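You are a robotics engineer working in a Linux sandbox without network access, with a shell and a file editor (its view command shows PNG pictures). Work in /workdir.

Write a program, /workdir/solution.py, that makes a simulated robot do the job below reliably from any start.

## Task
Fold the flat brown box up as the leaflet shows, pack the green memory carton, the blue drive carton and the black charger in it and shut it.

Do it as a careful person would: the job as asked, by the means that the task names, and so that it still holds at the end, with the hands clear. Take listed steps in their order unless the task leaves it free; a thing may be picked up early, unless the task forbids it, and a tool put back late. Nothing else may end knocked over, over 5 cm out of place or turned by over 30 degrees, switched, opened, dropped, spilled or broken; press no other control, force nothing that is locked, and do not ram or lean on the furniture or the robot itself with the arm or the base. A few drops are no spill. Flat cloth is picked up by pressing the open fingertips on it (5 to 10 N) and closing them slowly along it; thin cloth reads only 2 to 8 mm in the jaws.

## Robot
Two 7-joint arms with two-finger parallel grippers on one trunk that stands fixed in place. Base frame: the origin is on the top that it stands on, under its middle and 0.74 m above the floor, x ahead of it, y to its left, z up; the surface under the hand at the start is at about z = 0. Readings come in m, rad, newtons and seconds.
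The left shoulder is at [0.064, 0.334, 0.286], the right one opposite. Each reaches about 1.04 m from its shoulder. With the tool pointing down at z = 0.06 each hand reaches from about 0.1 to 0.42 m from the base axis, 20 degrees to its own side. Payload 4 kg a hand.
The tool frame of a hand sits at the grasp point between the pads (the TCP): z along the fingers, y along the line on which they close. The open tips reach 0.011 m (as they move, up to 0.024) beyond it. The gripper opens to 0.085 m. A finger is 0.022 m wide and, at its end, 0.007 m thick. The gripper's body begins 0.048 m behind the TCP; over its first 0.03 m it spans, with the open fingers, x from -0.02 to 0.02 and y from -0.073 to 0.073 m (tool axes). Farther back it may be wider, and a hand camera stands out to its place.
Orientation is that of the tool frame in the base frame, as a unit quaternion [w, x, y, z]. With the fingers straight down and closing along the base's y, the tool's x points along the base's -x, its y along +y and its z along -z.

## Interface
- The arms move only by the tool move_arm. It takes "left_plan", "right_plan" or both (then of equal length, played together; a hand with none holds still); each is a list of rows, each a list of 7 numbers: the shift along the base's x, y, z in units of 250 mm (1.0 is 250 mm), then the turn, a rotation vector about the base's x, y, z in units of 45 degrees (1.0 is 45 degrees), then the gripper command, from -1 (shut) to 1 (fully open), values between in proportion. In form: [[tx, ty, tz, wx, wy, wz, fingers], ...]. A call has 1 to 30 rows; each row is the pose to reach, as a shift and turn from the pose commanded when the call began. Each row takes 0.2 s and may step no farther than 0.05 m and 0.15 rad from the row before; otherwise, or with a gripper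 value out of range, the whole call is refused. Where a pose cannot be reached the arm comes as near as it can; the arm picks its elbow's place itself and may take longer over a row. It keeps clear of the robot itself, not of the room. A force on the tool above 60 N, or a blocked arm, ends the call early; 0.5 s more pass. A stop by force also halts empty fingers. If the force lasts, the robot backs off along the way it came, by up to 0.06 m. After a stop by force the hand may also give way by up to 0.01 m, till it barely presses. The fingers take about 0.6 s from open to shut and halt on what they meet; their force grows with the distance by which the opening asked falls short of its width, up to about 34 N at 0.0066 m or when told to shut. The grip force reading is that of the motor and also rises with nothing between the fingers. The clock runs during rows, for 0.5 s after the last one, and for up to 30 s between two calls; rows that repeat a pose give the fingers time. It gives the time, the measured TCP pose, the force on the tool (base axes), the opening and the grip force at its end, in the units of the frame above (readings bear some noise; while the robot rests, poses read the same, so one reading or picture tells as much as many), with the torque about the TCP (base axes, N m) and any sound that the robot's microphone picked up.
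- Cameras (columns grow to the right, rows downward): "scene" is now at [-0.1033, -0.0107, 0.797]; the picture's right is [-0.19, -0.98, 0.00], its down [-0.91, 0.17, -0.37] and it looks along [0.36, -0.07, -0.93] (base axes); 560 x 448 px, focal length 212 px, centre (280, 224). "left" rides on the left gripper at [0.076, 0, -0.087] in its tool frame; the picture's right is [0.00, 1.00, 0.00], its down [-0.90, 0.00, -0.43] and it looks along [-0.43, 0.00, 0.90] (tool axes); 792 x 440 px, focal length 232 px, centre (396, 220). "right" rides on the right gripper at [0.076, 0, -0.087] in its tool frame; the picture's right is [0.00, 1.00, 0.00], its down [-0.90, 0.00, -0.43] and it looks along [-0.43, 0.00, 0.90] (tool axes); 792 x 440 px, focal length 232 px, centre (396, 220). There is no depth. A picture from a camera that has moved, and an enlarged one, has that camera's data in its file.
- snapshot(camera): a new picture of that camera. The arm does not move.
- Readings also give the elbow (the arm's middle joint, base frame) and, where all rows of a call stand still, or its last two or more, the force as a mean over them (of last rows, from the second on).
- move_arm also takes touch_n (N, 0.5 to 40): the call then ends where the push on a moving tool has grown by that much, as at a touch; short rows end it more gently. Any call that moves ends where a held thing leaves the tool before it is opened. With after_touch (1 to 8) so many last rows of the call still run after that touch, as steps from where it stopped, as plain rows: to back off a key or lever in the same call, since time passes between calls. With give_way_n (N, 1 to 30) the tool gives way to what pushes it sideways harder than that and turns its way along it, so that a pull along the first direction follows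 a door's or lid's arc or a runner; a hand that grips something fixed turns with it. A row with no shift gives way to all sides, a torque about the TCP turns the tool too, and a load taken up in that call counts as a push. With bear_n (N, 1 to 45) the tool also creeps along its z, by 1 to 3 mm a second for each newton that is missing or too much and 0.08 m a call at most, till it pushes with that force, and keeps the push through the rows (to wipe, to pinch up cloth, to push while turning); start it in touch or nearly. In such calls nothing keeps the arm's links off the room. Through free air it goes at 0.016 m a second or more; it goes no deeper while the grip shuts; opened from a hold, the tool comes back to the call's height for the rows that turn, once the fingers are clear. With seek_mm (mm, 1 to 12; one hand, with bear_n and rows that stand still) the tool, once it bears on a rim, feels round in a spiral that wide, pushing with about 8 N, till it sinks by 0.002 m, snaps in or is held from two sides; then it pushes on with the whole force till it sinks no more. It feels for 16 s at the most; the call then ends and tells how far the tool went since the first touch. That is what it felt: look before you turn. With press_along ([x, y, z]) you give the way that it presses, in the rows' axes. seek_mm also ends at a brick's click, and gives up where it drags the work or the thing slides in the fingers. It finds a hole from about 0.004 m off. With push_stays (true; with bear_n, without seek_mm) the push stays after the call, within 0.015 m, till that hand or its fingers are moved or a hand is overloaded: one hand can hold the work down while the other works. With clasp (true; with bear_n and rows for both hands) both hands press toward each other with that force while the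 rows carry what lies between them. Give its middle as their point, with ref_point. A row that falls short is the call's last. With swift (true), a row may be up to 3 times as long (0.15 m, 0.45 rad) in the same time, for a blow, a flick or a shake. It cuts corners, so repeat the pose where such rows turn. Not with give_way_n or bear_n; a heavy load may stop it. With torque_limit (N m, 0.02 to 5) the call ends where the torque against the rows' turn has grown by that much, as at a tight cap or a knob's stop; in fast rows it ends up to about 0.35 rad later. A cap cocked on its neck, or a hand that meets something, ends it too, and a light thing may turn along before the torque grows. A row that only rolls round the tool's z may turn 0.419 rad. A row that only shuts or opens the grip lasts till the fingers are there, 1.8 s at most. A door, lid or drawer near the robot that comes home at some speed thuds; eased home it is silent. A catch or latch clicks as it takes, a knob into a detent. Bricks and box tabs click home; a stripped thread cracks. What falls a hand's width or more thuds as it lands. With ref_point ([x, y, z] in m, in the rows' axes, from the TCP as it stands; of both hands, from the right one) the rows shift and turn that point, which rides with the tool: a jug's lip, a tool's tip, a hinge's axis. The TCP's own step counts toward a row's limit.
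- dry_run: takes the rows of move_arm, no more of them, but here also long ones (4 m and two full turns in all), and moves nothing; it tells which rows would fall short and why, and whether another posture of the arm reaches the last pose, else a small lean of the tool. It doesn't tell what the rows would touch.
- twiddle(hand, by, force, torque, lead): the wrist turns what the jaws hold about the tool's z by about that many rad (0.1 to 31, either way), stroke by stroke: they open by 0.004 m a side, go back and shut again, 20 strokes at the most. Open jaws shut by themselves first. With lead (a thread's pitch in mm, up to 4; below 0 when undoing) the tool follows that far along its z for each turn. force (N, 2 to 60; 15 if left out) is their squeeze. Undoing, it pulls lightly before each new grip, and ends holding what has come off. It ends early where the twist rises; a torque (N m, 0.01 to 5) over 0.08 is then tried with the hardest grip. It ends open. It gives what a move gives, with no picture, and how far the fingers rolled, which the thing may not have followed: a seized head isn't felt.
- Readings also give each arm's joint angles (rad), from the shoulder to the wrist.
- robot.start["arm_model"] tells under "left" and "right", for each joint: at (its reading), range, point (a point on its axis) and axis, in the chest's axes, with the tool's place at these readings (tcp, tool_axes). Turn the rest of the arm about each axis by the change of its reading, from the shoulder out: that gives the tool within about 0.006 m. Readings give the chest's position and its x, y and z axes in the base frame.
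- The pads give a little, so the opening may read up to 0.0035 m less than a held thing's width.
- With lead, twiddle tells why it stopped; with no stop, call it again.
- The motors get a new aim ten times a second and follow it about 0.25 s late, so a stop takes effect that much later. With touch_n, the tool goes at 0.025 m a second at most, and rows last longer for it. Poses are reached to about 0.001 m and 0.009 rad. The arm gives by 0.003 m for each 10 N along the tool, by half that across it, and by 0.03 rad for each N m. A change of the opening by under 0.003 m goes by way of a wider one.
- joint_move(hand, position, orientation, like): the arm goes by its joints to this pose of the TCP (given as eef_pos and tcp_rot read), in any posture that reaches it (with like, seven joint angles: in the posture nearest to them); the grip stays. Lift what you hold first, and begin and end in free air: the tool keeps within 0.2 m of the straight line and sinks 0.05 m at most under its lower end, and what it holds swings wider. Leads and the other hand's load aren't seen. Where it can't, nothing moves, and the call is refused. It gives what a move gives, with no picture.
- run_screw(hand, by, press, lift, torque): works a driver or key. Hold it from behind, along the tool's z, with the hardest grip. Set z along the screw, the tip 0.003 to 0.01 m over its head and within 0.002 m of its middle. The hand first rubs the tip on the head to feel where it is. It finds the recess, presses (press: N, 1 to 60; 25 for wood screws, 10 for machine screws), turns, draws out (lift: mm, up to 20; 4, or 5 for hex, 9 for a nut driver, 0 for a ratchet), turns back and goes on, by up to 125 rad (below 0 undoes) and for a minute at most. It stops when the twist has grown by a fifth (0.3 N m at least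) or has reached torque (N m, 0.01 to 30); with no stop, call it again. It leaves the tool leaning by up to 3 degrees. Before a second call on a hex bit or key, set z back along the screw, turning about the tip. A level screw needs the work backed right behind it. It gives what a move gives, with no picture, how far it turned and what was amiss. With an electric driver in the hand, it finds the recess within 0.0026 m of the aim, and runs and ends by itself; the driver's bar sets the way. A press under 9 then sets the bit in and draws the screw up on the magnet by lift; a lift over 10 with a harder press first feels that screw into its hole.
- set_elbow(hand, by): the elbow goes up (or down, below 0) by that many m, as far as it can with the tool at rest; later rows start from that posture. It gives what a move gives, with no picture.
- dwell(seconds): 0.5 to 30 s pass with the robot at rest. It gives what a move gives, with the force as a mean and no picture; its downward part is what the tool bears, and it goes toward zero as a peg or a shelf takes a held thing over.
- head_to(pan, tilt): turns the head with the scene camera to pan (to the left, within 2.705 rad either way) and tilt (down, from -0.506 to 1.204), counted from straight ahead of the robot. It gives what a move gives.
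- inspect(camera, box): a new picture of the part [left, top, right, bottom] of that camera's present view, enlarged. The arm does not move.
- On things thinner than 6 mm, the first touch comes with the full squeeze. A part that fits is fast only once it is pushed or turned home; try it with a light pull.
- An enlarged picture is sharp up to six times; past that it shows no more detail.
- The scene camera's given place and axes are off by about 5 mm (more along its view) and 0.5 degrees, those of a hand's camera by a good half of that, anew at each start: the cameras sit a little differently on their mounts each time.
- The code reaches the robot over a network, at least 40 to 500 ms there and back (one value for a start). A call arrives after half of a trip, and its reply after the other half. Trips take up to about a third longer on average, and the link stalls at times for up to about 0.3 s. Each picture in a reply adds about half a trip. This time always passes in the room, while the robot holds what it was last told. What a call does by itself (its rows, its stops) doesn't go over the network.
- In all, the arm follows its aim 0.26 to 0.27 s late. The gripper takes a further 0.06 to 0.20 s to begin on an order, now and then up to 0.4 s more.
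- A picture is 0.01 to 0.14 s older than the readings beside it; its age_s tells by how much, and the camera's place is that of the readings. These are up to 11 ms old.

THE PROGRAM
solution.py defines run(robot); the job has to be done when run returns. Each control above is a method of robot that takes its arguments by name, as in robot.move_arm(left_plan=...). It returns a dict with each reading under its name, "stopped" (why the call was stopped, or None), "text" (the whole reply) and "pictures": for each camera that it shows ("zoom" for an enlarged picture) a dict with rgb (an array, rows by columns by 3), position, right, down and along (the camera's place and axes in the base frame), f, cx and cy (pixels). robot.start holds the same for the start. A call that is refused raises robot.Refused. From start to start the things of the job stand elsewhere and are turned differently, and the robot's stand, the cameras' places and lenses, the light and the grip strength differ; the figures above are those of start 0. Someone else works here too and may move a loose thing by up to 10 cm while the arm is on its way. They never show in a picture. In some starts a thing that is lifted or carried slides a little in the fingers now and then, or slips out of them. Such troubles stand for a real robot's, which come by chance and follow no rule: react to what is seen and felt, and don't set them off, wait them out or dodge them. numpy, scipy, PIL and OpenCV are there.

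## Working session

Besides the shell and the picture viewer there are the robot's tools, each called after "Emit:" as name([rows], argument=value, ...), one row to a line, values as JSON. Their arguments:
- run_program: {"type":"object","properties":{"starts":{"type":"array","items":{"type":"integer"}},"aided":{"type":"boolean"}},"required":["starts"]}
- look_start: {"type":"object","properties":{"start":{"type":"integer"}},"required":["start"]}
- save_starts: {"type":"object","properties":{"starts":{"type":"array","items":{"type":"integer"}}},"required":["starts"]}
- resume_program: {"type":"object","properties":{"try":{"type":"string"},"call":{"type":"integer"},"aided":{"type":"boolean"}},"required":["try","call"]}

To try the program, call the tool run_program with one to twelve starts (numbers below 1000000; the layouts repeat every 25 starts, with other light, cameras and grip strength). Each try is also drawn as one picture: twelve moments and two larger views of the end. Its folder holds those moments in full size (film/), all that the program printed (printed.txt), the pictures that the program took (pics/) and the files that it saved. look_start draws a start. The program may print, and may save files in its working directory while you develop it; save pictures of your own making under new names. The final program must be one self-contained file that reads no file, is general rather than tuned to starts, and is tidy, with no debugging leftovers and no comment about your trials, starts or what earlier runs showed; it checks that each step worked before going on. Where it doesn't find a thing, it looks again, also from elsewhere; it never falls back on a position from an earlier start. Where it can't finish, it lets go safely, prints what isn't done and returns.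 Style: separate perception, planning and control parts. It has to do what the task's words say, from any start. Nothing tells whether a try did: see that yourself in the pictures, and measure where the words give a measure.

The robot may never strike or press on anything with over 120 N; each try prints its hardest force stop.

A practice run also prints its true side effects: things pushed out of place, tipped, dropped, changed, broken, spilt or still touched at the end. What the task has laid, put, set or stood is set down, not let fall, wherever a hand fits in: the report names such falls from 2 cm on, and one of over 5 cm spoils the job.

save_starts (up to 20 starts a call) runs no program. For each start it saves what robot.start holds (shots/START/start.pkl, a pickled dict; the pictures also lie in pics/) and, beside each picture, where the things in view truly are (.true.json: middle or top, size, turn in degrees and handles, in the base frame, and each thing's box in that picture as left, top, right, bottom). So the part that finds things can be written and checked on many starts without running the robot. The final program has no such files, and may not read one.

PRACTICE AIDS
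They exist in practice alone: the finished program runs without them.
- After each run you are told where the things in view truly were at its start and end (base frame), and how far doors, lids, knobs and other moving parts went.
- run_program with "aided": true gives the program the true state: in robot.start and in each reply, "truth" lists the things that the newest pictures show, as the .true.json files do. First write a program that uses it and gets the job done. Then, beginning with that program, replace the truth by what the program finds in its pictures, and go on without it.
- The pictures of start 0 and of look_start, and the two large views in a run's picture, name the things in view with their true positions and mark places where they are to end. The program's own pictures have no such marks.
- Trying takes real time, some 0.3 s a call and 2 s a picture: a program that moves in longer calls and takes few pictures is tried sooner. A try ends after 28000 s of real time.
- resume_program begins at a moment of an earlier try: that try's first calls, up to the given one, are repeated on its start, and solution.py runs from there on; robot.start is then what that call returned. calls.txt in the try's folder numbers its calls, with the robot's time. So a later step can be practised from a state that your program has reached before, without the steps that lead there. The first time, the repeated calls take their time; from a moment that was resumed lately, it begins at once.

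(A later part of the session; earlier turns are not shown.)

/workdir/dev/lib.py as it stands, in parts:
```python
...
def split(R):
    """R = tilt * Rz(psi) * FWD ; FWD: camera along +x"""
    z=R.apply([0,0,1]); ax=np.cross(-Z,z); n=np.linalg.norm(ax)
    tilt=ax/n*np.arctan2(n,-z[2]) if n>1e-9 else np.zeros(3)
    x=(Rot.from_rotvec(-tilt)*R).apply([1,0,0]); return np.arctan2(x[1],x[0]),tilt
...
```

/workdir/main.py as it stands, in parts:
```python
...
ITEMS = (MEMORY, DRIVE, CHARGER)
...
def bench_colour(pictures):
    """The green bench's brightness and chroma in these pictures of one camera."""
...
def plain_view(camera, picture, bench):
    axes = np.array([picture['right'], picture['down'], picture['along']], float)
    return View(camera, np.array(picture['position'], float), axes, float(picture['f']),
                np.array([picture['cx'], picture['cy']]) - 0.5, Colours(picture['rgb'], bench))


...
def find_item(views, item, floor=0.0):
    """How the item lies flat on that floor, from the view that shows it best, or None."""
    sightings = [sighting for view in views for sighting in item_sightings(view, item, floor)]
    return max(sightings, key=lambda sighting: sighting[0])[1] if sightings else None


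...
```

View /tmp/v.png

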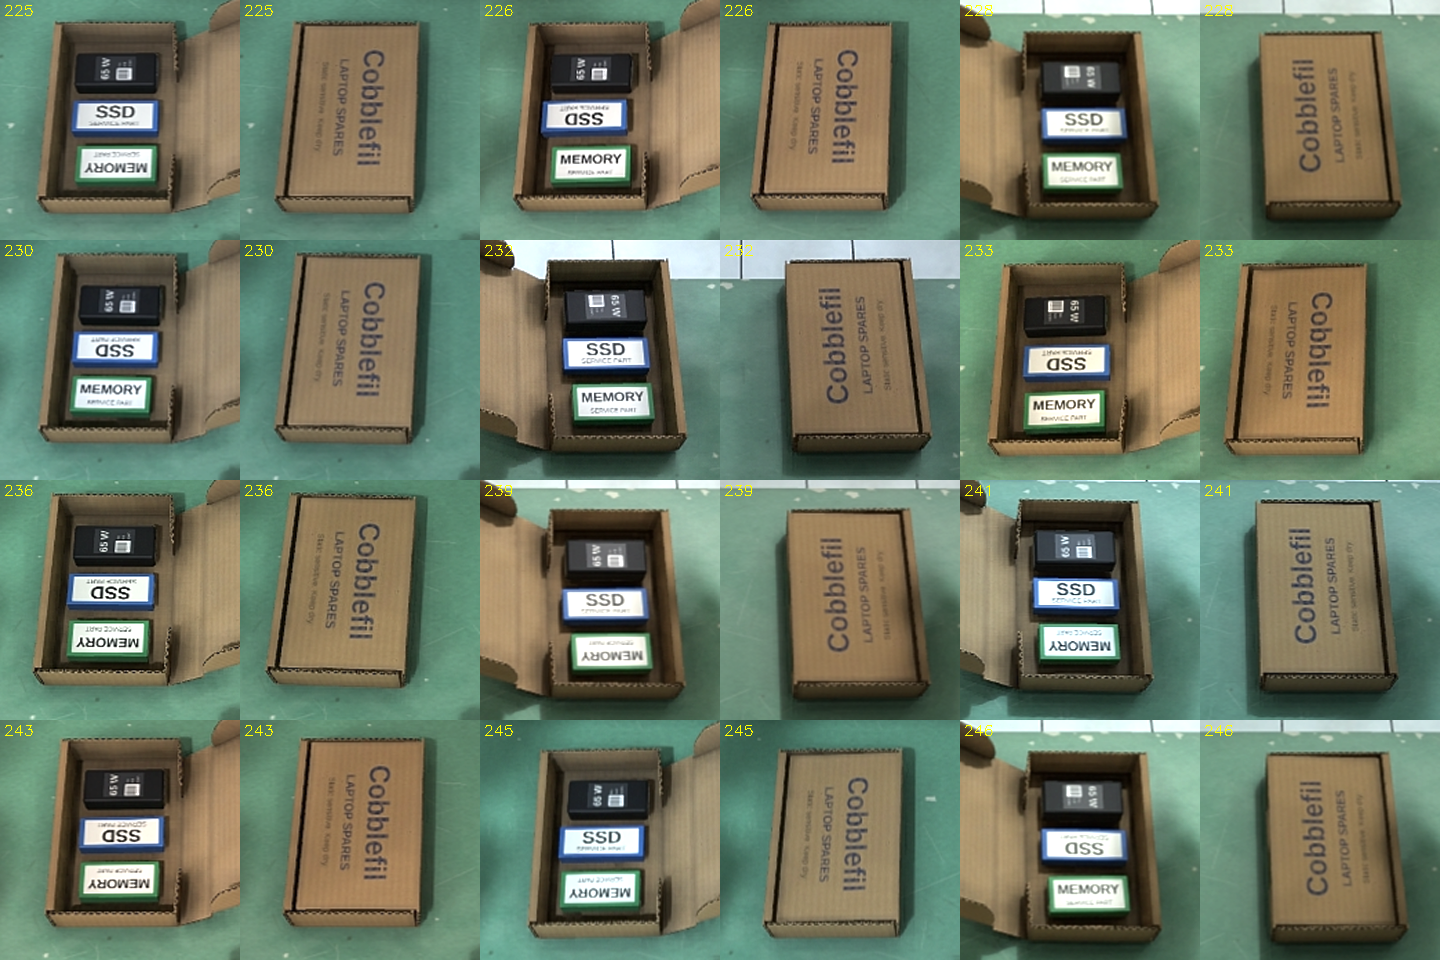

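```bash
cd /workdir; cat > dev/closeups.py <<'E'
import sys,glob,json,cv2,numpy as np
sys.path.insert(0,'/workdir')
from main import *
def load(f):
    c=json.load(open(f[:-4]+'.json')); p={k:(np.array(v) if isinstance(v,list) else v) for k,v in c.items()}
    p['rgb']=cv2.imread(f)[:,:,::-1].copy(); return p
for run in sys.argv[1:]:
    fs=sorted(glob.glob('/workdir/runs/%s/pics/*.png'%run),key=lambda f:int(f.split('/')[-1].split('_')[0]))
    bench=bench_colour([load(f) for f in fs[4:7]])
    print(run)
    last={}
    for f in fs[4:]:
        p=load(f); name=f.split('/')[-1][:-4]
        if 'zoom' not in name and p['position'][2]>0.21: continue
        v=plain_view('scene' if 'zoom' in name else name.split('_')[1],p,bench_colour([p]))
        for it in ITEMS:
            l=find_item([v],it)
            if not l: continue
            if 'zoom' in name:
                if it not in last or np.hypot(l.x-last[it].x,l.y-last[it].y)>0.012: print('  ',name,it.name[:5],'%.0f,%.0f,%.0f'%(1000*l.x,1000*l.y,l.yaw%180)); last[it]=l
            elif np.hypot(l.x-p['position'][0]-0.17*p['along'][0],l.y-p['position'][1]-0.17*p['along'][1])<0.04: print('     close',name,it.name[:5],'%.0f,%.0f,%.0f'%(1000*l.x,1000*l.y,l.yaw%180))
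E
timeout 500 python3 dev/closeups.py 070_start233 070_start245 070_start243 070_start241
```

```text
070_start233
   005_zoom green 128,232,85
   005_zoom blue  180,138,80
   005_zoom black 203,-403,160
     close 018_left blue  180,130,80
   029_zoom blue  321,386,88
     close 035_left green 130,225,84
   047_zoom green 189,-88,90
     close 052_left green 188,-95,90
     close 069_right black 201,-406,162
   081_zoom black 191,-86,90
     close 085_left black 185,-93,92
     close 436_left green 338,448,90
     close 450_left green 424,458,90
   459_zoom green 196,123,1
     close 463_left blue  319,376,91
   473_zoom blue  250,125,180
     close 477_left black 337,529,90
   486_zoom black 307,129,1
070_start245
   005_zoom green 265,423,125
   005_zoom blue  274,308,19
   005_zoom black 26,-160,115
     close 018_left blue  285,320,18
   030_zoom blue  349,364,92
     close 036_right black 29,-157,115
   048_zoom black 184,28,90
     close 053_left black 186,35,90
     close 406_left green 274,434,126
   415_zoom green 203,363,125
     close 419_left green 210,373,124
   429_zoom green 196,108,0
     close 433_left blue  359,376,90
   442_zoom blue  250,106,2
     close 447_left black 303,529,92
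   457_zoom black 296,104,0
070_start243
   005_zoom green 172,205,133
   005_zoom black 174,-275,114
     close 018_left blue  173,358,102
   029_zoom blue  295,361,90
     close 034_left green 163,222,133
   046_zoom green 213,-29,90
     close 051_left green 209,-15,90
   063_zoom green 306,431,90
     close 067_right black 169,-269,117
   079_zoom black 215,-27,89
     close 083_left black 201,-22,89
   340_zoom black 213,-95,145
     close 428_left green 295,443,90
   438_zoom green 207,108,180
     close 442_left blue  285,372,90
   452_zoom blue  260,109,2
     close 456_left black 364,553,90
     close 474_left black 382,572,90
   485_zoom black 317,110,180
070_start241
   005_zoom green 168,-280,132
   005_zoom blue  13,-182,135
   005_zoom black 204,238,12
     close 018_right green 168,-294,132
   029_zoom green 297,-365,89
     close 034_right blue  11,-196,136
   046_zoom blue  338,-433,88
     close 051_left black 196,230,13
   063_zoom black 276,-31,89
     close 068_right black 272,-37,90
     close 402_right green 297,-379,90
   411_zoom green 301,-269,90
     close 415_right green 299,-282,90
   425_zoom green 203,-108,180
     close 429_right blue  340,-447,88
   438_zoom blue  257,-106,180
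     close 442_right black 341,-531,91
   450_zoom black 334,-364,57
     close 454_right black 332,-378,57
   463_zoom black 313,-108,179
```

```bash
cd /workdir; ls runs/070_start243/pics | grep png | awk -F_ '$1>=450 && $1<=476' | tr '\n' ' '; cat > /tmp/m.py <<'E'
import cv2,numpy as np,glob,sys,json
sys.path.insert(0,'/workdir')
from main import *
def load(f):
    c=json.load(open(f[:-4]+'.json')); p={k:(np.array(v) if isinstance(v,list) else v) for k,v in c.items()}
    p['rgb']=cv2.imread(f)[:,:,::-1].copy(); return p
fs=[f for f in sorted(glob.glob('/workdir/runs/070_start243/pics/*_left.png')) if 450<=int(f.split('/')[-1][:3])<=476]
ims=[]
for f in fs:
    p=load(f); l=find_item([plain_view('left',p,bench_colour([p]))],ITEMS[2]); print(f[-12:],p['position'],l and (round(l.x,3),round(l.y,3),round(l.yaw)))
    im=cv2.resize(cv2.imread(f),(528,293)); cv2.putText(im,f[-12:],(5,15),0,0.5,(0,255,255),1); ims.append(im)
while len(ims)%3: ims.append(ims[0]*0)
cv2.imwrite('/tmp/v.png',np.vstack([np.hstack(ims[i:i+3]) for i in range(0,len(ims),3)]))
E
timeout 100 python3 /tmp/m.py
```

```text
452_zoom.png 453_right.png 454_left.png 456_left.png 460_zoom.png 461_right.png 462_left.png 465_left.png 470_zoom.png 471_right.png 472_left.png 474_left.png 454_left.png [0.4352 0.2704 0.298 ] (np.float64(0.333), np.float64(0.528), 88)
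456_left.png [0.4136 0.5226 0.1827] (np.float64(0.364), np.float64(0.553), 90)
462_left.png [0.4373 0.2721 0.2964] (np.float64(0.375), np.float64(0.57), 90)
465_left.png [0.2964 0.5899 0.1799] (np.float64(0.38), np.float64(0.575), -90)
472_left.png [0.4354 0.269  0.2956] (np.float64(0.375), np.float64(0.569), -88)
474_left.png [0.3014 0.5614 0.1846] (np.float64(0.382), np.float64(0.572), -90)
```

View /tmp/v.png

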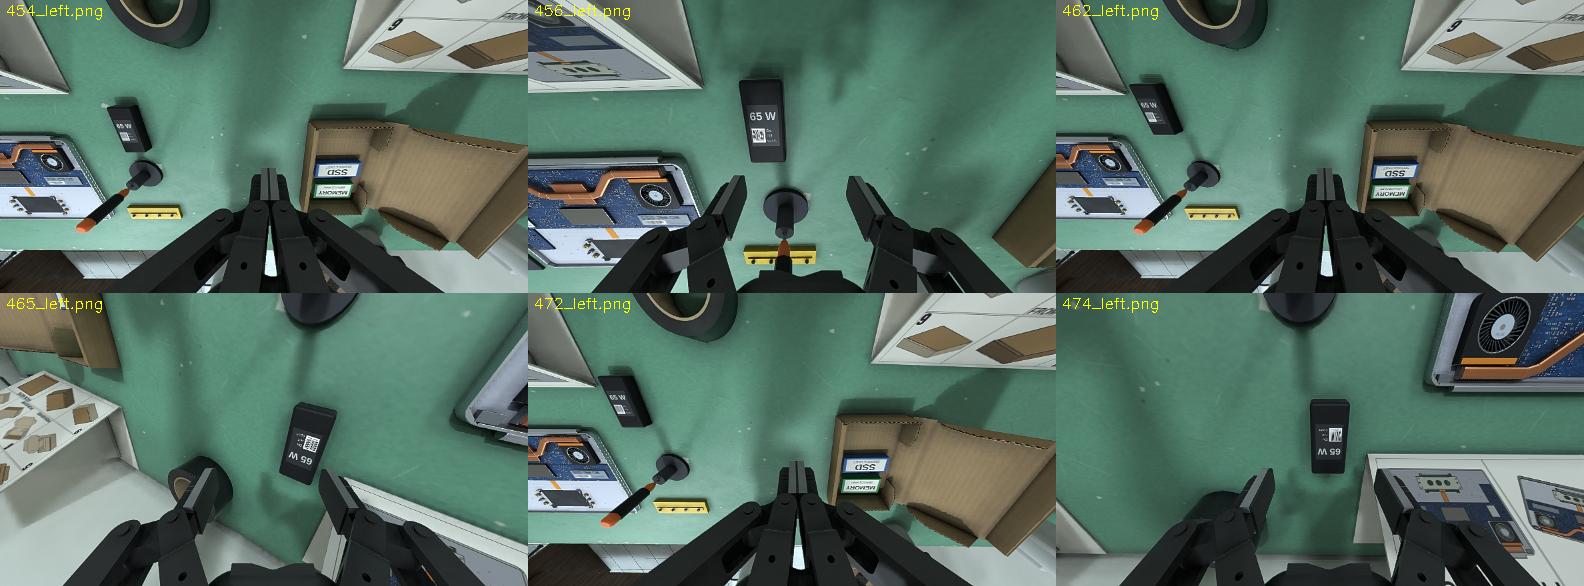

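Emit:
run_program(starts=[302,304,306,309,310,312,313,315,319,322,323,324])

```text
start 302: the program ran to its end; ended at 903 s after 449 calls; force stops 0; side effects: none; picture: runs/071_start302/film.png
truly, at the start (base frame, m): flat brown box middle [0.181, 0.152, 0.002], turned 93.0 degrees; green memory carton middle [0.194, -0.069, 0.009], turned 22.0 degrees; flat brown box inside top [0.179, 0.151, 0.003], turned 93.0 degrees; blue drive carton middle [0.041, -0.128, 0.009], turned -160.0 degrees; black charger middle [0.224, 0.357, 0.012], turned -81.0 degrees; flat brown box left front ear middle [0.278, 0.032, 0.002], turned to -0.0 degrees (shut 90.0, open 0.0); flat brown box inner wall middle [0.321, 0.158, 0.002], turned to 0.0 degrees (shut 90.0, open 0.0); flat brown box wall top middle [0.296, 0.157, 0.002], turned to -0.0 degrees (shut 90.0, open 0.0); flat brown box front wall middle [0.27, 0.156, 0.002], turned to -0.0 degrees (shut 90.0, open 0.0); flat brown box left side middle [0.187, 0.028, 0.002], turned to 0.0 degrees (shut 90.0, open 0.0); flat brown box left back ear middle [0.098, 0.023, 0.002], turned to 0.0 degrees (shut 90.0, open 0.0); flat brown box right front ear middle [0.266, 0.28, 0.002], turned to -0.0 degrees (shut 90.0, open 0.0); flat brown box back wall middle [0.092, 0.147, 0.002], turned to -0.0 degrees (shut 90.0, open 0.0)
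truly, at the end (base frame, m): flat brown box middle [0.256, -0.119, 0.002], turned 2.0 degrees; flat brown box inside top [0.256, -0.118, 0.003], turned 2.0 degrees; flat brown box wall top middle [0.258, -0.183, 0.047], turned to 89.5 degrees (shut 90.0, open 0.0); flat brown box front wall middle [0.258, -0.186, 0.024], turned to 89.3 degrees (shut 90.0, open 0.0); flat brown box inner wall middle [0.258, -0.179, 0.025], turned to 89.6 degrees (shut 90.0, open 0.0); flat brown box right side middle [0.357, -0.117, 0.024], turned to 89.9 degrees (shut 90.0, open 0.0); flat brown box right lid wing middle [0.353, -0.113, 0.026], turned to 90.3 degrees (shut 90.0, open 0.0); flat brown box lid middle [0.256, -0.114, 0.043], turned to 93.4 degrees (shut 90.0, open 0.0); flat brown box back wall middle [0.254, -0.053, 0.024], turned to 89.6 degrees (shut 90.0, open 0.0); flat brown box left lid wing middle [0.159, -0.119, 0.026], turned to 91.4 degrees (shut 90.0, open 0.0); flat brown box left side middle [0.154, -0.122, 0.024], turned to 89.5 degrees (shut 90.0, open 0.0); screw rack middle [0.19, -0.455, 0.007], turned 90.0 degrees; screwdriver stand middle [0.07, -0.44, 0.023], turned 90.0 degrees
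truly, parts that move: flat brown box left front ear turns from 90 (shut) to 0 (open) degrees: -0 at the start, -1.3 to 146.7 on the way, 89.6 at the end; flat brown box inner wall turns from 90 (shut) to 0 (open) degrees: 0 at the start, -5.8 to 106.6 on the way, 89.6 at the end; flat brown box wall top turns from 90 (shut) to 0 (open) degrees: -0 at the start, -0 to 98.8 on the way, 89.5 at the end; flat brown box front wall turns from 90 (shut) to 0 (open) degrees: -0 at the start, -0.1 to 91.5 on the way, 89.3 at the end; flat brown box left side turns from 90 (shut) to 0 (open) degrees: 0 at the start, 0 to 134.9 on the way, 89.5 at the end; flat brown box left back ear turns from 90 (shut) to 0 (open) degrees: 0 at the start, -1.3 to 149.7 on the way, 89.5 at the end; flat brown box right front ear turns from 90 (shut) to 0 (open) degrees: -0 at the start, -1.1 to 148.2 on the way, 89.6 at the end; flat brown box back wall turns from 90 (shut) to 0 (open) degrees: -0 at the start, -0.4 to 90.6 on the way, 89.6 at the end
clear the bench: the fingers did not get a square grip on the green memory carton
pack the green memory carton: a move was stopped: stopped in row 16 (right hand): the held thing left the tool; the commanded pose is now the measured one
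The box is folded, packed and shut.

start 304: the program ran to its end; ended at 824 s after 424 calls; force stops 0; side effects: none; picture: runs/071_start304/film.png
truly, at the start (base frame, m): flat brown box middle [0.233, -0.025, 0.002], turned 65.0 degrees; green memory carton middle [0.158, -0.255, 0.009], turned 99.0 degrees; flat brown box inside top [0.231, -0.024, 0.003], turned 65.0 degrees; blue drive carton middle [0.012, -0.2, 0.009], turned -10.0 degrees; black charger middle [0.285, 0.199, 0.012], turned 32.0 degrees; flat brown box right front ear middle [0.369, 0.048, 0.002], turned to -0.0 degrees (shut 90.0, open 0.0); flat brown box right side middle [0.286, 0.087, 0.002], turned to 0.0 degrees (shut 90.0, open 0.0); flat brown box inner wall middle [0.36, -0.085, 0.002], turned to 0.0 degrees (shut 90.0, open 0.0); flat brown box wall top middle [0.337, -0.074, 0.002], turned to -0.0 degrees (shut 90.0, open 0.0); flat brown box front wall middle [0.313, -0.063, 0.002], turned to -0.0 degrees (shut 90.0, open 0.0); flat brown box right back ear middle [0.206, 0.125, 0.002], turned to 0.0 degrees (shut 90.0, open 0.0); flat brown box left front ear middle [0.263, -0.176, 0.002], turned to -0.0 degrees (shut 90.0, open 0.0); flat brown box back wall middle [0.152, 0.013, 0.002], turned to -0.0 degrees (shut 90.0, open 0.0); bracket screw middle [0.24, -0.557, 0.014], turned 90.0 degrees; flat brown box right lid wing middle [0.122, 0.153, 0.002], turned to 0.0 degrees (shut 90.0, open 0.0); bracket screw middle [0.24, -0.589, 0.014], turned 90.0 degrees
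truly, at the end (base frame, m): flat brown box middle [0.249, -0.119, 0.002], turned -1.0 degrees; flat brown box inside top [0.249, -0.117, 0.003], turned -1.0 degrees; flat brown box wall top middle [0.248, -0.182, 0.047], turned to 88.1 degrees (shut 90.0, open 0.0); flat brown box front wall middle [0.248, -0.185, 0.024], turned to 89.3 degrees (shut 90.0, open 0.0); flat brown box inner wall middle [0.249, -0.178, 0.025], turned to 91.0 degrees (shut 90.0, open 0.0); flat brown box lid flap middle [0.249, -0.174, 0.022], turned to 86.1 degrees (shut 90.0, open 0.0); flat brown box right side middle [0.351, -0.12, 0.024], turned to 90.1 degrees (shut 90.0, open 0.0); flat brown box right lid wing middle [0.346, -0.116, 0.026], turned to 88.9 degrees (shut 90.0, open 0.0); flat brown box lid middle [0.249, -0.113, 0.043], turned to 93.9 degrees (shut 90.0, open 0.0); flat brown box back wall middle [0.25, -0.052, 0.024], turned to 89.2 degrees (shut 90.0, open 0.0); flat brown box left lid wing middle [0.152, -0.114, 0.026], turned to 90.6 degrees (shut 90.0, open 0.0); flat brown box left side middle [0.147, -0.118, 0.024], turned to 89.5 degrees (shut 90.0, open 0.0); screw rack middle [0.24, -0.605, 0.007], turned 90.0 degrees; small screwdriver middle [0.12, -0.589, 0.076], turned 90.0 degrees; screwdriver stand middle [0.12, -0.59, 0.023], turned 90.0 degrees
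truly, parts that move: flat brown box right front ear turns from 90 (shut) to 0 (open) degrees: -0 at the start, -6.9 to 145.1 on the way, 89.6 at the end; flat brown box right side turns from 90 (shut) to 0 (open) degrees: 0 at the start, 0 to 137.7 on the way, 90.1 at the end; flat brown box inner wall turns from 90 (shut) to 0 (open) degrees: 0 at the start, -5.3 to 108.7 on the way, 91 at the end; flat brown box wall top turns from 90 (shut) to 0 (open) degrees: -0 at the start, -0 to 99.1 on the way, 88.1 at the end; flat brown box front wall turns from 90 (shut) to 0 (open) degrees: -0 at the start, -0.1 to 91.1 on the way, 89.3 at the end; flat brown box right back ear turns from 90 (shut) to 0 (open) degrees: 0 at the start, -6.8 to 152 on the way, 89.5 at the end; flat brown box left front ear turns from 90 (shut) to 0 (open) degrees: -0 at the start, -4.4 to 150.4 on the way, 89.6 at the end; flat brown box back wall turns from 90 (shut) to 0 (open) degrees: -0 at the start, -0.4 to 90.6 on the way, 89.2 at the end
The box is folded, packed and shut.

start 306: the program ran to its end; ended at 910 s after 425 calls; force stops 0; side effects: none; picture: runs/071_start306/film.png
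truly, at the start (base frame, m): flat brown box middle [0.219, -0.014, 0.002], turned 76.0 degrees; green memory carton middle [0.204, -0.401, 0.009], turned 138.0 degrees; flat brown box inside top [0.218, -0.014, 0.003], turned 76.0 degrees; blue drive carton middle [0.183, -0.249, 0.009], turned -77.0 degrees; black charger middle [0.228, 0.185, 0.012], turned 45.0 degrees; flat brown box inner wall middle [0.356, -0.048, 0.002], turned to 0.0 degrees (shut 90.0, open 0.0); flat brown box wall top middle [0.331, -0.042, 0.002], turned to -0.0 degrees (shut 90.0, open 0.0); flat brown box front wall middle [0.306, -0.036, 0.002], turned to -0.0 degrees (shut 90.0, open 0.0); flat brown box right front ear middle [0.339, 0.084, 0.002], turned to -0.0 degrees (shut 90.0, open 0.0); flat brown box left front ear middle [0.278, -0.157, 0.002], turned to -0.0 degrees (shut 90.0, open 0.0); flat brown box right side middle [0.25, 0.106, 0.002], turned to 0.0 degrees (shut 90.0, open 0.0); flat brown box left side middle [0.189, -0.134, 0.002], turned to 0.0 degrees (shut 90.0, open 0.0); flat brown box back wall middle [0.133, 0.008, 0.002], turned to -0.0 degrees (shut 90.0, open 0.0); flat brown box right back ear middle [0.164, 0.128, 0.002], turned to 0.0 degrees (shut 90.0, open 0.0); small screwdriver middle [0.119, -0.589, 0.076], turned 90.0 degrees; screw rack middle [0.24, -0.605, 0.007], turned 90.0 degrees
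truly, at the end (base frame, m): flat brown box middle [0.253, -0.118, 0.002], turned 1.0 degrees; flat brown box inside top [0.253, -0.116, 0.003], turned 1.0 degrees; flat brown box wall top middle [0.253, -0.181, 0.047], turned to 90.4 degrees (shut 90.0, open 0.0); flat brown box front wall middle [0.253, -0.185, 0.024], turned to 89.3 degrees (shut 90.0, open 0.0); flat brown box inner wall middle [0.253, -0.178, 0.024], turned to 88.7 degrees (shut 90.0, open 0.0); flat brown box lid flap middle [0.253, -0.174, 0.022], turned to 86.7 degrees (shut 90.0, open 0.0); flat brown box right side middle [0.354, -0.117, 0.024], turned to 90.1 degrees (shut 90.0, open 0.0); flat brown box right lid wing middle [0.35, -0.113, 0.026], turned to 89.7 degrees (shut 90.0, open 0.0); flat brown box lid middle [0.253, -0.113, 0.043], turned to 93.4 degrees (shut 90.0, open 0.0); flat brown box back wall middle [0.252, -0.051, 0.024], turned to 89.7 degrees (shut 90.0, open 0.0); flat brown box left lid wing middle [0.156, -0.116, 0.026], turned to 90.6 degrees (shut 90.0, open 0.0); flat brown box left side middle [0.151, -0.119, 0.024], turned to 89.5 degrees (shut 90.0, open 0.0); screw rack middle [0.24, -0.605, 0.007], turned 90.0 degrees; small screwdriver middle [0.119, -0.589, 0.076], turned 90.0 degrees; screwdriver stand middle [0.12, -0.59, 0.023], turned 90.0 degrees
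truly, parts that move: flat brown box inner wall turns from 90 (shut) to 0 (open) degrees: 0 at the start, -6.2 to 109.5 on the way, 88.7 at the end; flat brown box wall top turns from 90 (shut) to 0 (open) degrees: -0 at the start, -0 to 98.9 on the way, 90.4 at the end; flat brown box front wall turns from 90 (shut) to 0 (open) degrees: -0 at the start, -0.1 to 91.5 on the way, 89.3 at the end; flat brown box right front ear turns from 90 (shut) to 0 (open) degrees: -0 at the start, -5.3 to 146.9 on the way, 89.6 at the end; flat brown box left front ear turns from 90 (shut) to 0 (open) degrees: -0 at the start, -2.9 to 147.2 on the way, 89.6 at the end; flat brown box right side turns from 90 (shut) to 0 (open) degrees: 0 at the start, 0 to 137 on the way, 90.1 at the end; flat brown box left side turns from 90 (shut) to 0 (open) degrees: 0 at the start, 0 to 135.8 on the way, 89.5 at the end; flat brown box back wall turns from 90 (shut) to 0 (open) degrees: -0 at the start, -0.4 to 90.6 on the way, 89.7 at the end
The box is folded, packed and shut.

start 309: the program ran to its end; ended at 968 s after 423 calls; force stops 0; side effects: none; picture: runs/071_start309/film.png
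truly, at the start (base frame, m): flat brown box middle [0.218, 0.041, 0.002], turned 63.0 degrees; green memory carton middle [0.198, -0.202, 0.009], turned 48.0 degrees; flat brown box inside top [0.217, 0.042, 0.003], turned 63.0 degrees; blue drive carton middle [0.079, -0.191, 0.009], turned -17.0 degrees; black charger middle [0.229, 0.443, 0.012], turned -45.0 degrees; flat brown box inner wall middle [0.343, -0.024, 0.002], turned to -0.0 degrees (shut 90.0, open 0.0); flat brown box wall top middle [0.32, -0.012, 0.002], turned to -0.0 degrees (shut 90.0, open 0.0); flat brown box front wall middle [0.298, 0.0, 0.002], turned to -0.0 degrees (shut 90.0, open 0.0); flat brown box left front ear middle [0.243, -0.112, 0.002], turned to -0.0 degrees (shut 90.0, open 0.0); flat brown box right front ear middle [0.357, 0.109, 0.002], turned to -0.0 degrees (shut 90.0, open 0.0); flat brown box right side middle [0.275, 0.151, 0.002], turned to 0.0 degrees (shut 90.0, open 0.0); flat brown box right back ear middle [0.197, 0.192, 0.002], turned to 0.0 degrees (shut 90.0, open 0.0); flat brown box left side middle [0.161, -0.069, 0.002], turned to 0.0 degrees (shut 90.0, open 0.0); flat brown box right lid wing middle [0.114, 0.223, 0.002], turned to 0.0 degrees (shut 90.0, open 0.0); flat brown box back wall middle [0.139, 0.082, 0.002], turned to -0.0 degrees (shut 90.0, open 0.0); flat brown box left back ear middle [0.082, -0.028, 0.002], turned to 0.0 degrees (shut 90.0, open 0.0)
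truly, at the end (base frame, m): flat brown box inside top [0.255, -0.112, 0.003], turned 0.0 degrees; flat brown box wall top middle [0.255, -0.177, 0.046], turned to 91.6 degrees (shut 90.0, open 0.0); flat brown box front wall middle [0.255, -0.181, 0.024], turned to 89.4 degrees (shut 90.0, open 0.0); flat brown box inner wall middle [0.255, -0.173, 0.024], turned to 87.5 degrees (shut 90.0, open 0.0); flat brown box lid flap middle [0.255, -0.169, 0.022], turned to 83.9 degrees (shut 90.0, open 0.0); flat brown box right side middle [0.357, -0.113, 0.024], turned to 89.9 degrees (shut 90.0, open 0.0); flat brown box right lid wing middle [0.352, -0.108, 0.026], turned to 91.2 degrees (shut 90.0, open 0.0); flat brown box lid middle [0.255, -0.107, 0.043], turned to 95.7 degrees (shut 90.0, open 0.0); flat brown box back wall middle [0.255, -0.046, 0.024], turned to 87.4 degrees (shut 90.0, open 0.0); flat brown box left lid wing middle [0.158, -0.109, 0.026], turned to 90.5 degrees (shut 90.0, open 0.0); flat brown box left side middle [0.153, -0.114, 0.024], turned to 89.7 degrees (shut 90.0, open 0.0); screw rack middle [0.19, -0.455, 0.007], turned 90.0 degrees; screwdriver stand middle [0.07, -0.44, 0.023], turned 90.0 degrees
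truly, parts that move: flat brown box inner wall turns from 90 (shut) to 0 (open) degrees: -0 at the start, -6.5 to 108.2 on the way, 87.5 at the end; flat brown box wall top turns from 90 (shut) to 0 (open) degrees: -0 at the start, -0 to 98.5 on the way, 91.6 at the end; flat brown box front wall turns from 90 (shut) to 0 (open) degrees: -0 at the start, -0.1 to 91.7 on the way, 89.4 at the end; flat brown box left front ear turns from 90 (shut) to 0 (open) degrees: -0 at the start, -1.9 to 146.3 on the way, 89.6 at the end; flat brown box right front ear turns from 90 (shut) to 0 (open) degrees: -0 at the start, -0.6 to 149.1 on the way, 89.6 at the end; flat brown box right side turns from 90 (shut) to 0 (open) degrees: 0 at the start, 0 to 134.5 on the way, 89.9 at the end; flat brown box right back ear turns from 90 (shut) to 0 (open) degrees: 0 at the start, -0.6 to 154 on the way, 89.4 at the end; flat brown box left side turns from 90 (shut) to 0 (open) degrees: 0 at the start, 0 to 135.3 on the way, 89.7 at the end
The box is folded, packed and shut.

start 310: the program ran to its end; ended at 920 s after 431 calls; force stops 0; side effects: none; picture: runs/071_start310/film.png
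truly, at the start (base frame, m): flat brown box middle [0.187, -0.035, 0.002], turned 119.0 degrees; green memory carton middle [0.322, -0.254, 0.009], turned -123.0 degrees; flat brown box inside top [0.186, -0.036, 0.003], turned 119.0 degrees; blue drive carton middle [0.181, -0.281, 0.009], turned 126.0 degrees; black charger middle [0.18, 0.222, 0.012], turned -168.0 degrees; flat brown box inner wall middle [0.31, 0.032, 0.002], turned to 0.0 degrees (shut 90.0, open 0.0); flat brown box wall top middle [0.288, 0.02, 0.002], turned to -0.0 degrees (shut 90.0, open 0.0); flat brown box left front ear middle [0.327, -0.1, 0.002], turned to -0.0 degrees (shut 90.0, open 0.0); flat brown box front wall middle [0.265, 0.008, 0.002], turned to -0.0 degrees (shut 90.0, open 0.0); screw rack middle [0.24, -0.605, 0.007], turned 90.0 degrees; flat brown box right front ear middle [0.208, 0.117, 0.002], turned to -0.0 degrees (shut 90.0, open 0.0)
truly, at the end (base frame, m): flat brown box middle [0.252, -0.12, 0.002], turned 1.0 degrees; flat brown box inside top [0.252, -0.119, 0.003], turned 1.0 degrees; flat brown box wall top middle [0.253, -0.184, 0.047], turned to 89.5 degrees (shut 90.0, open 0.0); flat brown box front wall middle [0.253, -0.187, 0.024], turned to 89.3 degrees (shut 90.0, open 0.0); flat brown box inner wall middle [0.253, -0.18, 0.025], turned to 89.6 degrees (shut 90.0, open 0.0); flat brown box lid flap middle [0.253, -0.176, 0.022], turned to 86.5 degrees (shut 90.0, open 0.0); flat brown box right side middle [0.353, -0.118, 0.024], turned to 90.1 degrees (shut 90.0, open 0.0); flat brown box right lid wing middle [0.348, -0.115, 0.026], turned to 91.8 degrees (shut 90.0, open 0.0); flat brown box lid middle [0.252, -0.115, 0.043], turned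 to 93.5 degrees (shut 90.0, open 0.0); flat brown box back wall middle [0.251, -0.054, 0.024], turned to 89.6 degrees (shut 90.0, open 0.0); flat brown box left lid wing middle [0.155, -0.119, 0.026], turned to 89.4 degrees (shut 90.0, open 0.0); flat brown box left side middle [0.15, -0.122, 0.024], turned to 89.5 degrees (shut 90.0, open 0.0); screw rack middle [0.24, -0.605, 0.007], turned 90.0 degrees; small screwdriver middle [0.119, -0.589, 0.076], turned 90.0 degrees; screwdriver stand middle [0.12, -0.59, 0.023], turned 90.0 degrees
truly, parts that move: flat brown box inner wall turns from 90 (shut) to 0 (open) degrees: 0 at the start, -6.4 to 110.6 on the way, 89.6 at the end; flat brown box wall top turns from 90 (shut) to 0 (open) degrees: -0 at the start, -0 to 99.2 on the way, 89.5 at the end; flat brown box left front ear turns from 90 (shut) to 0 (open) degrees: -0 at the start, -5.5 to 146.4 on the way, 89.6 at the end; flat brown box front wall turns from 90 (shut) to 0 (open) degrees: -0 at the start, -0.1 to 91.6 on the way, 89.3 at the end; flat brown box right front ear turns from 90 (shut) to 0 (open) degrees: -0 at the start, -3.6 to 146.9 on the way, 89.6 at the end; flat brown box left side turns from 90 (shut) to 0 (open) degrees: 0 at the start, 0 to 137.1 on the way, 89.5 at the end; flat brown box left back ear turns from 90 (shut) to 0 (open) degrees: 0 at the start, -5.5 to 153.2 on the way, 89.5 at the end; flat brown box left lid wing turns from 90 (shut) to 0 (open) degrees: 0 at the start, 0 to 151.7 on the way, 89.4 at the end
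clear the bench: a move was stopped: stopped in row 7 (left hand): the held thing left the tool; the commanded pose is now the measured one
The box is folded, packed and shut.

start 312: the program ran to its end; ended at 97 s after 50 calls; force stops 0; side effects: none; picture: runs/071_start312/film.png
truly, at the start (base frame, m): flat brown box middle [0.213, 0.012, 0.002], turned 103.0 degrees; green memory carton middle [0.285, -0.314, 0.009], turned -96.0 degrees; flat brown box inside top [0.211, 0.012, 0.003], turned 103.0 degrees; blue drive carton middle [-0.006, -0.224, 0.009], turned -120.0 degrees; black charger middle [0.32, 0.247, 0.012], turned 25.0 degrees; flat brown box inner wall middle [0.35, 0.044, 0.002], turned to 0.0 degrees (shut 90.0, open 0.0); flat brown box wall top middle [0.325, 0.038, 0.002], turned to -0.0 degrees (shut 90.0, open 0.0); flat brown box front wall middle [0.3, 0.032, 0.002], turned to -0.0 degrees (shut 90.0, open 0.0); flat brown box right front ear middle [0.275, 0.153, 0.002], turned to -0.0 degrees (shut 90.0, open 0.0); flat brown box left front ear middle [0.33, -0.088, 0.002], turned to -0.0 degrees (shut 90.0, open 0.0); flat brown box right side middle [0.185, 0.133, 0.002], turned to 0.0 degrees (shut 90.0, open 0.0); flat brown box left side middle [0.241, -0.109, 0.002], turned to 0.0 degrees (shut 90.0, open 0.0); flat brown box back wall middle [0.126, -0.008, 0.002], turned to -0.0 degrees (shut 90.0, open 0.0); flat brown box right back ear middle [0.099, 0.113, 0.002], turned to 0.0 degrees (shut 90.0, open 0.0)
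truly, at the end (base frame, m): flat brown box middle [0.213, 0.012, 0.002], turned 103.0 degrees; green memory carton middle [0.298, -0.377, 0.009], turned -90.0 degrees; flat brown box inside top [0.211, 0.012, 0.003], turned 103.0 degrees; blue drive carton middle [-0.021, -0.303, 0.009], turned -112.0 degrees; black charger middle [0.32, 0.247, 0.012], turned 25.0 degrees; flat brown box right front ear middle [0.275, 0.153, 0.002], turned to -0.0 degrees (shut 90.0, open 0.0); flat brown box left front ear middle [0.33, -0.088, 0.002], turned to -0.0 degrees (shut 90.0, open 0.0); flat brown box left side middle [0.241, -0.109, 0.002], turned to 0.0 degrees (shut 90.0, open 0.0); flat brown box right side middle [0.185, 0.133, 0.002], turned to 0.0 degrees (shut 90.0, open 0.0); flat brown box inner wall middle [0.35, 0.044, 0.002], turned to 0.0 degrees (shut 90.0, open 0.0); flat brown box wall top middle [0.325, 0.038, 0.002], turned to -0.0 degrees (shut 90.0, open 0.0); flat brown box left back ear middle [0.155, -0.129, 0.002], turned to 0.0 degrees (shut 90.0, open 0.0); flat brown box front wall middle [0.3, 0.032, 0.002], turned to -0.0 degrees (shut 90.0, open 0.0); flat brown box right back ear middle [0.099, 0.113, 0.002], turned to 0.0 degrees (shut 90.0, open 0.0); flat brown box left lid wing middle [0.067, -0.138, 0.002], turned to 0.0 degrees (shut 90.0, open 0.0); flat brown box back wall middle [0.126, -0.008, 0.002], turned to -0.0 degrees (shut 90.0, open 0.0)
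truly, parts that move: flat brown box inner wall turns from 90 (shut) to 0 (open) degrees: 0 at the start, 0 to 0 on the way, 0 at the end; flat brown box wall top turns from 90 (shut) to 0 (open) degrees: -0 at the start, -0 to -0 on the way, -0 at the end; flat brown box front wall turns from 90 (shut) to 0 (open) degrees: -0 at the start, -0 to -0 on the way, -0 at the end; flat brown box right front ear turns from 90 (shut) to 0 (open) degrees: -0 at the start, -0 to -0 on the way, -0 at the end; flat brown box left front ear turns from 90 (shut) to 0 (open) degrees: -0 at the start, -0 to -0 on the way, -0 at the end; flat brown box right side turns from 90 (shut) to 0 (open) degrees: 0 at the start, 0 to 0 on the way, 0 at the end; flat brown box left side turns from 90 (shut) to 0 (open) degrees: 0 at the start, 0 to 0 on the way, 0 at the end; flat brown box back wall turns from 90 (shut) to 0 (open) degrees: -0 at the start, -0 to -0 on the way, -0 at the end
clear the bench: the fingers did not get a square grip on the blue drive carton
clear the bench: no way to reach the blue drive carton and a place for it
clear the bench: no way to reach the blue drive carton and a place for it
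clear the bench: no way to reach the blue drive carton and a place for it
clear the bench: no way to reach the blue drive carton and a place for it
clear the bench: no way to reach the blue drive carton and a place for it
Not done: clear the bench; fold up the right side; fold up the left side; fold in the right front ear; fold in the right back ear; fold in the left front ear; fold in the left back ear; raise the front wall; roll the inner wall over and latch it; fold up the back wall; fold the right lid wing; fold the left lid wing; fold the lid flap; stand the box on its base; pack the green memory carton; pack the blue drive carton; pack the black charger; shut the lid.

start 313: the program ran to its end; ended at 804 s after 438 calls; force stops 0; side effects: none; picture: runs/071_start313/film.png
truly, at the start (base frame, m): flat brown box middle [0.218, 0.1, 0.002], turned 119.0 degrees; green memory carton middle [0.207, -0.195, 0.009], turned -79.0 degrees; flat brown box inside top [0.216, 0.1, 0.003], turned 119.0 degrees; blue drive carton middle [0.007, -0.196, 0.009], turned 171.0 degrees; black charger middle [0.209, 0.35, 0.012], turned 156.0 degrees; flat brown box left front ear middle [0.359, 0.037, 0.002], turned to -0.0 degrees (shut 90.0, open 0.0); flat brown box inner wall middle [0.341, 0.169, 0.002], turned to -0.0 degrees (shut 90.0, open 0.0); flat brown box wall top middle [0.319, 0.157, 0.002], turned to -0.0 degrees (shut 90.0, open 0.0); flat brown box left side middle [0.279, -0.008, 0.002], turned to 0.0 degrees (shut 90.0, open 0.0); flat brown box front wall middle [0.296, 0.144, 0.002], turned to -0.0 degrees (shut 90.0, open 0.0); flat brown box right front ear middle [0.238, 0.253, 0.002], turned to -0.0 degrees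 (shut 90.0, open 0.0); flat brown box left back ear middle [0.201, -0.051, 0.002], turned to 0.0 degrees (shut 90.0, open 0.0); flat brown box right side middle [0.157, 0.209, 0.002], turned to 0.0 degrees (shut 90.0, open 0.0); flat brown box left lid wing middle [0.12, -0.085, 0.002], turned to 0.0 degrees (shut 90.0, open 0.0); flat brown box back wall middle [0.14, 0.057, 0.002], turned to -0.0 degrees (shut 90.0, open 0.0)
truly, at the end (base frame, m): flat brown box middle [0.257, -0.118, 0.002], turned 1.0 degrees; flat brown box inside top [0.257, -0.116, 0.003], turned 1.0 degrees; flat brown box wall top middle [0.258, -0.182, 0.047], turned to 89.1 degrees (shut 90.0, open 0.0); flat brown box front wall middle [0.258, -0.185, 0.024], turned to 89.3 degrees (shut 90.0, open 0.0); flat brown box inner wall middle [0.258, -0.178, 0.025], turned to 90.0 degrees (shut 90.0, open 0.0); flat brown box right side middle [0.359, -0.117, 0.024], turned to 90.2 degrees (shut 90.0, open 0.0); flat brown box right lid wing middle [0.355, -0.113, 0.026], turned to 88.9 degrees (shut 90.0, open 0.0); flat brown box lid middle [0.257, -0.113, 0.043], turned to 93.5 degrees (shut 90.0, open 0.0); flat brown box back wall middle [0.257, -0.051, 0.024], turned to 89.6 degrees (shut 90.0, open 0.0); flat brown box left lid wing middle [0.161, -0.116, 0.026], turned to 91.3 degrees (shut 90.0, open 0.0); flat brown box left side middle [0.156, -0.119, 0.024], turned to 89.5 degrees (shut 90.0, open 0.0); screw rack middle [0.19, -0.455, 0.007], turned 90.0 degrees; screwdriver stand middle [0.07, -0.44, 0.023], turned 90.0 degrees
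truly, parts that move: flat brown box left front ear turns from 90 (shut) to 0 (open) degrees: -0 at the start, -1.3 to 148 on the way, 89.6 at the end; flat brown box inner wall turns from 90 (shut) to 0 (open) degrees: -0 at the start, -6.2 to 109.6 on the way, 90 at the end; flat brown box wall top turns from 90 (shut) to 0 (open) degrees: -0 at the start, -0 to 99 on the way, 89.1 at the end; flat brown box left side turns from 90 (shut) to 0 (open) degrees: 0 at the start, -0.1 to 134.9 on the way, 89.5 at the end; flat brown box front wall turns from 90 (shut) to 0 (open) degrees: -0 at the start, -0.1 to 91.7 on the way, 89.3 at the end; flat brown box right front ear turns from 90 (shut) to 0 (open) degrees: -0 at the start, -2.9 to 145.4 on the way, 89.6 at the end; flat brown box left back ear turns from 90 (shut) to 0 (open) degrees: 0 at the start, -1.3 to 150.5 on the way, 89.5 at the end; flat brown box right side turns from 90 (shut) to 0 (open) degrees: 0 at the start, 0 to 135.8 on the way, 90.2 at the end
clear the bench: the fingers did not get a square grip on the green memory carton
The box is folded, packed and shut.

start 315: the program ran to its end; ended at 838 s after 424 calls; force stops 0; side effects: none; picture: runs/071_start315/film.png
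truly, at the start (base frame, m): flat brown box middle [0.277, -0.064, 0.002], turned 74.0 degrees; green memory carton middle [0.294, -0.274, 0.009], turned 73.0 degrees; flat brown box inside top [0.276, -0.064, 0.003], turned 74.0 degrees; blue drive carton middle [0.194, -0.353, 0.009], turned 105.0 degrees; black charger middle [0.104, 0.192, 0.012], turned -105.0 degrees; flat brown box right front ear middle [0.399, 0.03, 0.002], turned to -0.0 degrees (shut 90.0, open 0.0); flat brown box front wall middle [0.363, -0.089, 0.002], turned to -0.0 degrees (shut 90.0, open 0.0); flat brown box wall top middle [0.388, -0.096, 0.002], turned to -0.0 degrees (shut 90.0, open 0.0); flat brown box right side middle [0.311, 0.055, 0.002], turned to 0.0 degrees (shut 90.0, open 0.0); flat brown box inner wall middle [0.413, -0.103, 0.002], turned to -0.0 degrees (shut 90.0, open 0.0); flat brown box right back ear middle [0.226, 0.079, 0.002], turned to 0.0 degrees (shut 90.0, open 0.0); flat brown box back wall middle [0.191, -0.04, 0.002], turned to -0.0 degrees (shut 90.0, open 0.0); flat brown box left front ear middle [0.332, -0.209, 0.002], turned to -0.0 degrees (shut 90.0, open 0.0); flat brown box left side middle [0.243, -0.184, 0.002], turned to 0.0 degrees (shut 90.0, open 0.0); flat brown box right lid wing middle [0.139, 0.093, 0.002], turned to 0.0 degrees (shut 90.0, open 0.0); screw rack middle [0.24, -0.605, 0.007], turned 90.0 degrees
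truly, at the end (base frame, m): flat brown box inside top [0.253, -0.115, 0.003], turned 0.0 degrees; flat brown box wall top middle [0.253, -0.18, 0.047], turned to 89.5 degrees (shut 90.0, open 0.0); flat brown box front wall middle [0.253, -0.184, 0.024], turned to 89.3 degrees (shut 90.0, open 0.0); flat brown box inner wall middle [0.253, -0.177, 0.025], turned to 89.6 degrees (shut 90.0, open 0.0); flat brown box lid flap middle [0.253, -0.172, 0.026], turned to 85.6 degrees (shut 90.0, open 0.0); flat brown box right lid wing middle [0.35, -0.112, 0.028], turned to 88.8 degrees (shut 90.0, open 0.0); flat brown box right side middle [0.354, -0.116, 0.024], turned to 90.0 degrees (shut 90.0, open 0.0); flat brown box lid middle [0.253, -0.11, 0.045], turned to 94.0 degrees (shut 90.0, open 0.0); flat brown box right back ear middle [0.328, -0.053, 0.024], turned to 89.4 degrees (shut 90.0, open 0.0); flat brown box back wall middle [0.252, -0.049, 0.024], turned to 87.2 degrees (shut 90.0, open 0.0); flat brown box left lid wing middle [0.156, -0.113, 0.028], turned to 89.4 degrees (shut 90.0, open 0.0); flat brown box left side middle [0.151, -0.118, 0.024], turned to 89.5 degrees (shut 90.0, open 0.0); screw rack middle [0.24, -0.605, 0.007], turned 90.0 degrees; small screwdriver middle [0.12, -0.589, 0.076], turned 90.0 degrees; screwdriver stand middle [0.12, -0.59, 0.023], turned 90.0 degrees
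truly, parts that move: flat brown box right front ear turns from 90 (shut) to 0 (open) degrees: -0 at the start, -2 to 146.6 on the way, 89.6 at the end; flat brown box front wall turns from 90 (shut) to 0 (open) degrees: -0 at the start, -0.1 to 92.7 on the way, 89.3 at the end; flat brown box wall top turns from 90 (shut) to 0 (open) degrees: -0 at the start, -0 to 98.3 on the way, 89.5 at the end; flat brown box right side turns from 90 (shut) to 0 (open) degrees: 0 at the start, 0 to 135.3 on the way, 90 at the end; flat brown box inner wall turns from 90 (shut) to 0 (open) degrees: -0 at the start, -6.9 to 108.9 on the way, 89.6 at the end; flat brown box right back ear turns from 90 (shut) to 0 (open) degrees: 0 at the start, -2 to 151.4 on the way, 89.4 at the end; flat brown box back wall turns from 90 (shut) to 0 (open) degrees: -0 at the start, -0.3 to 90.6 on the way, 87.2 at the end; flat brown box left front ear turns from 90 (shut) to 0 (open) degrees: -0 at the start, -5.1 to 147.7 on the way, 89.6 at the end
The box is folded, packed and shut.

start 319: the program ran to its end; ended at 922 s after 451 calls; force stops 0; side effects: none; picture: runs/071_start319/film.png
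truly, at the start (base frame, m): flat brown box middle [0.146, 0.041, 0.002], turned 89.0 degrees; green memory carton middle [0.097, -0.185, 0.009], turned 50.0 degrees; flat brown box inside top [0.145, 0.041, 0.003], turned 89.0 degrees; blue drive carton middle [0.257, -0.29, 0.009], turned 169.0 degrees; black charger middle [0.191, 0.255, 0.012], turned -80.0 degrees; flat brown box inner wall middle [0.287, 0.039, 0.002], turned to 0.0 degrees (shut 90.0, open 0.0); flat brown box wall top middle [0.261, 0.039, 0.002], turned to -0.0 degrees (shut 90.0, open 0.0); flat brown box right front ear middle [0.24, 0.164, 0.002], turned to -0.0 degrees (shut 90.0, open 0.0); flat brown box front wall middle [0.236, 0.04, 0.002], turned to -0.0 degrees (shut 90.0, open 0.0); flat brown box left front ear middle [0.236, -0.084, 0.002], turned to -0.0 degrees (shut 90.0, open 0.0); flat brown box right side middle [0.148, 0.165, 0.002], turned to 0.0 degrees (shut 90.0, open 0.0)
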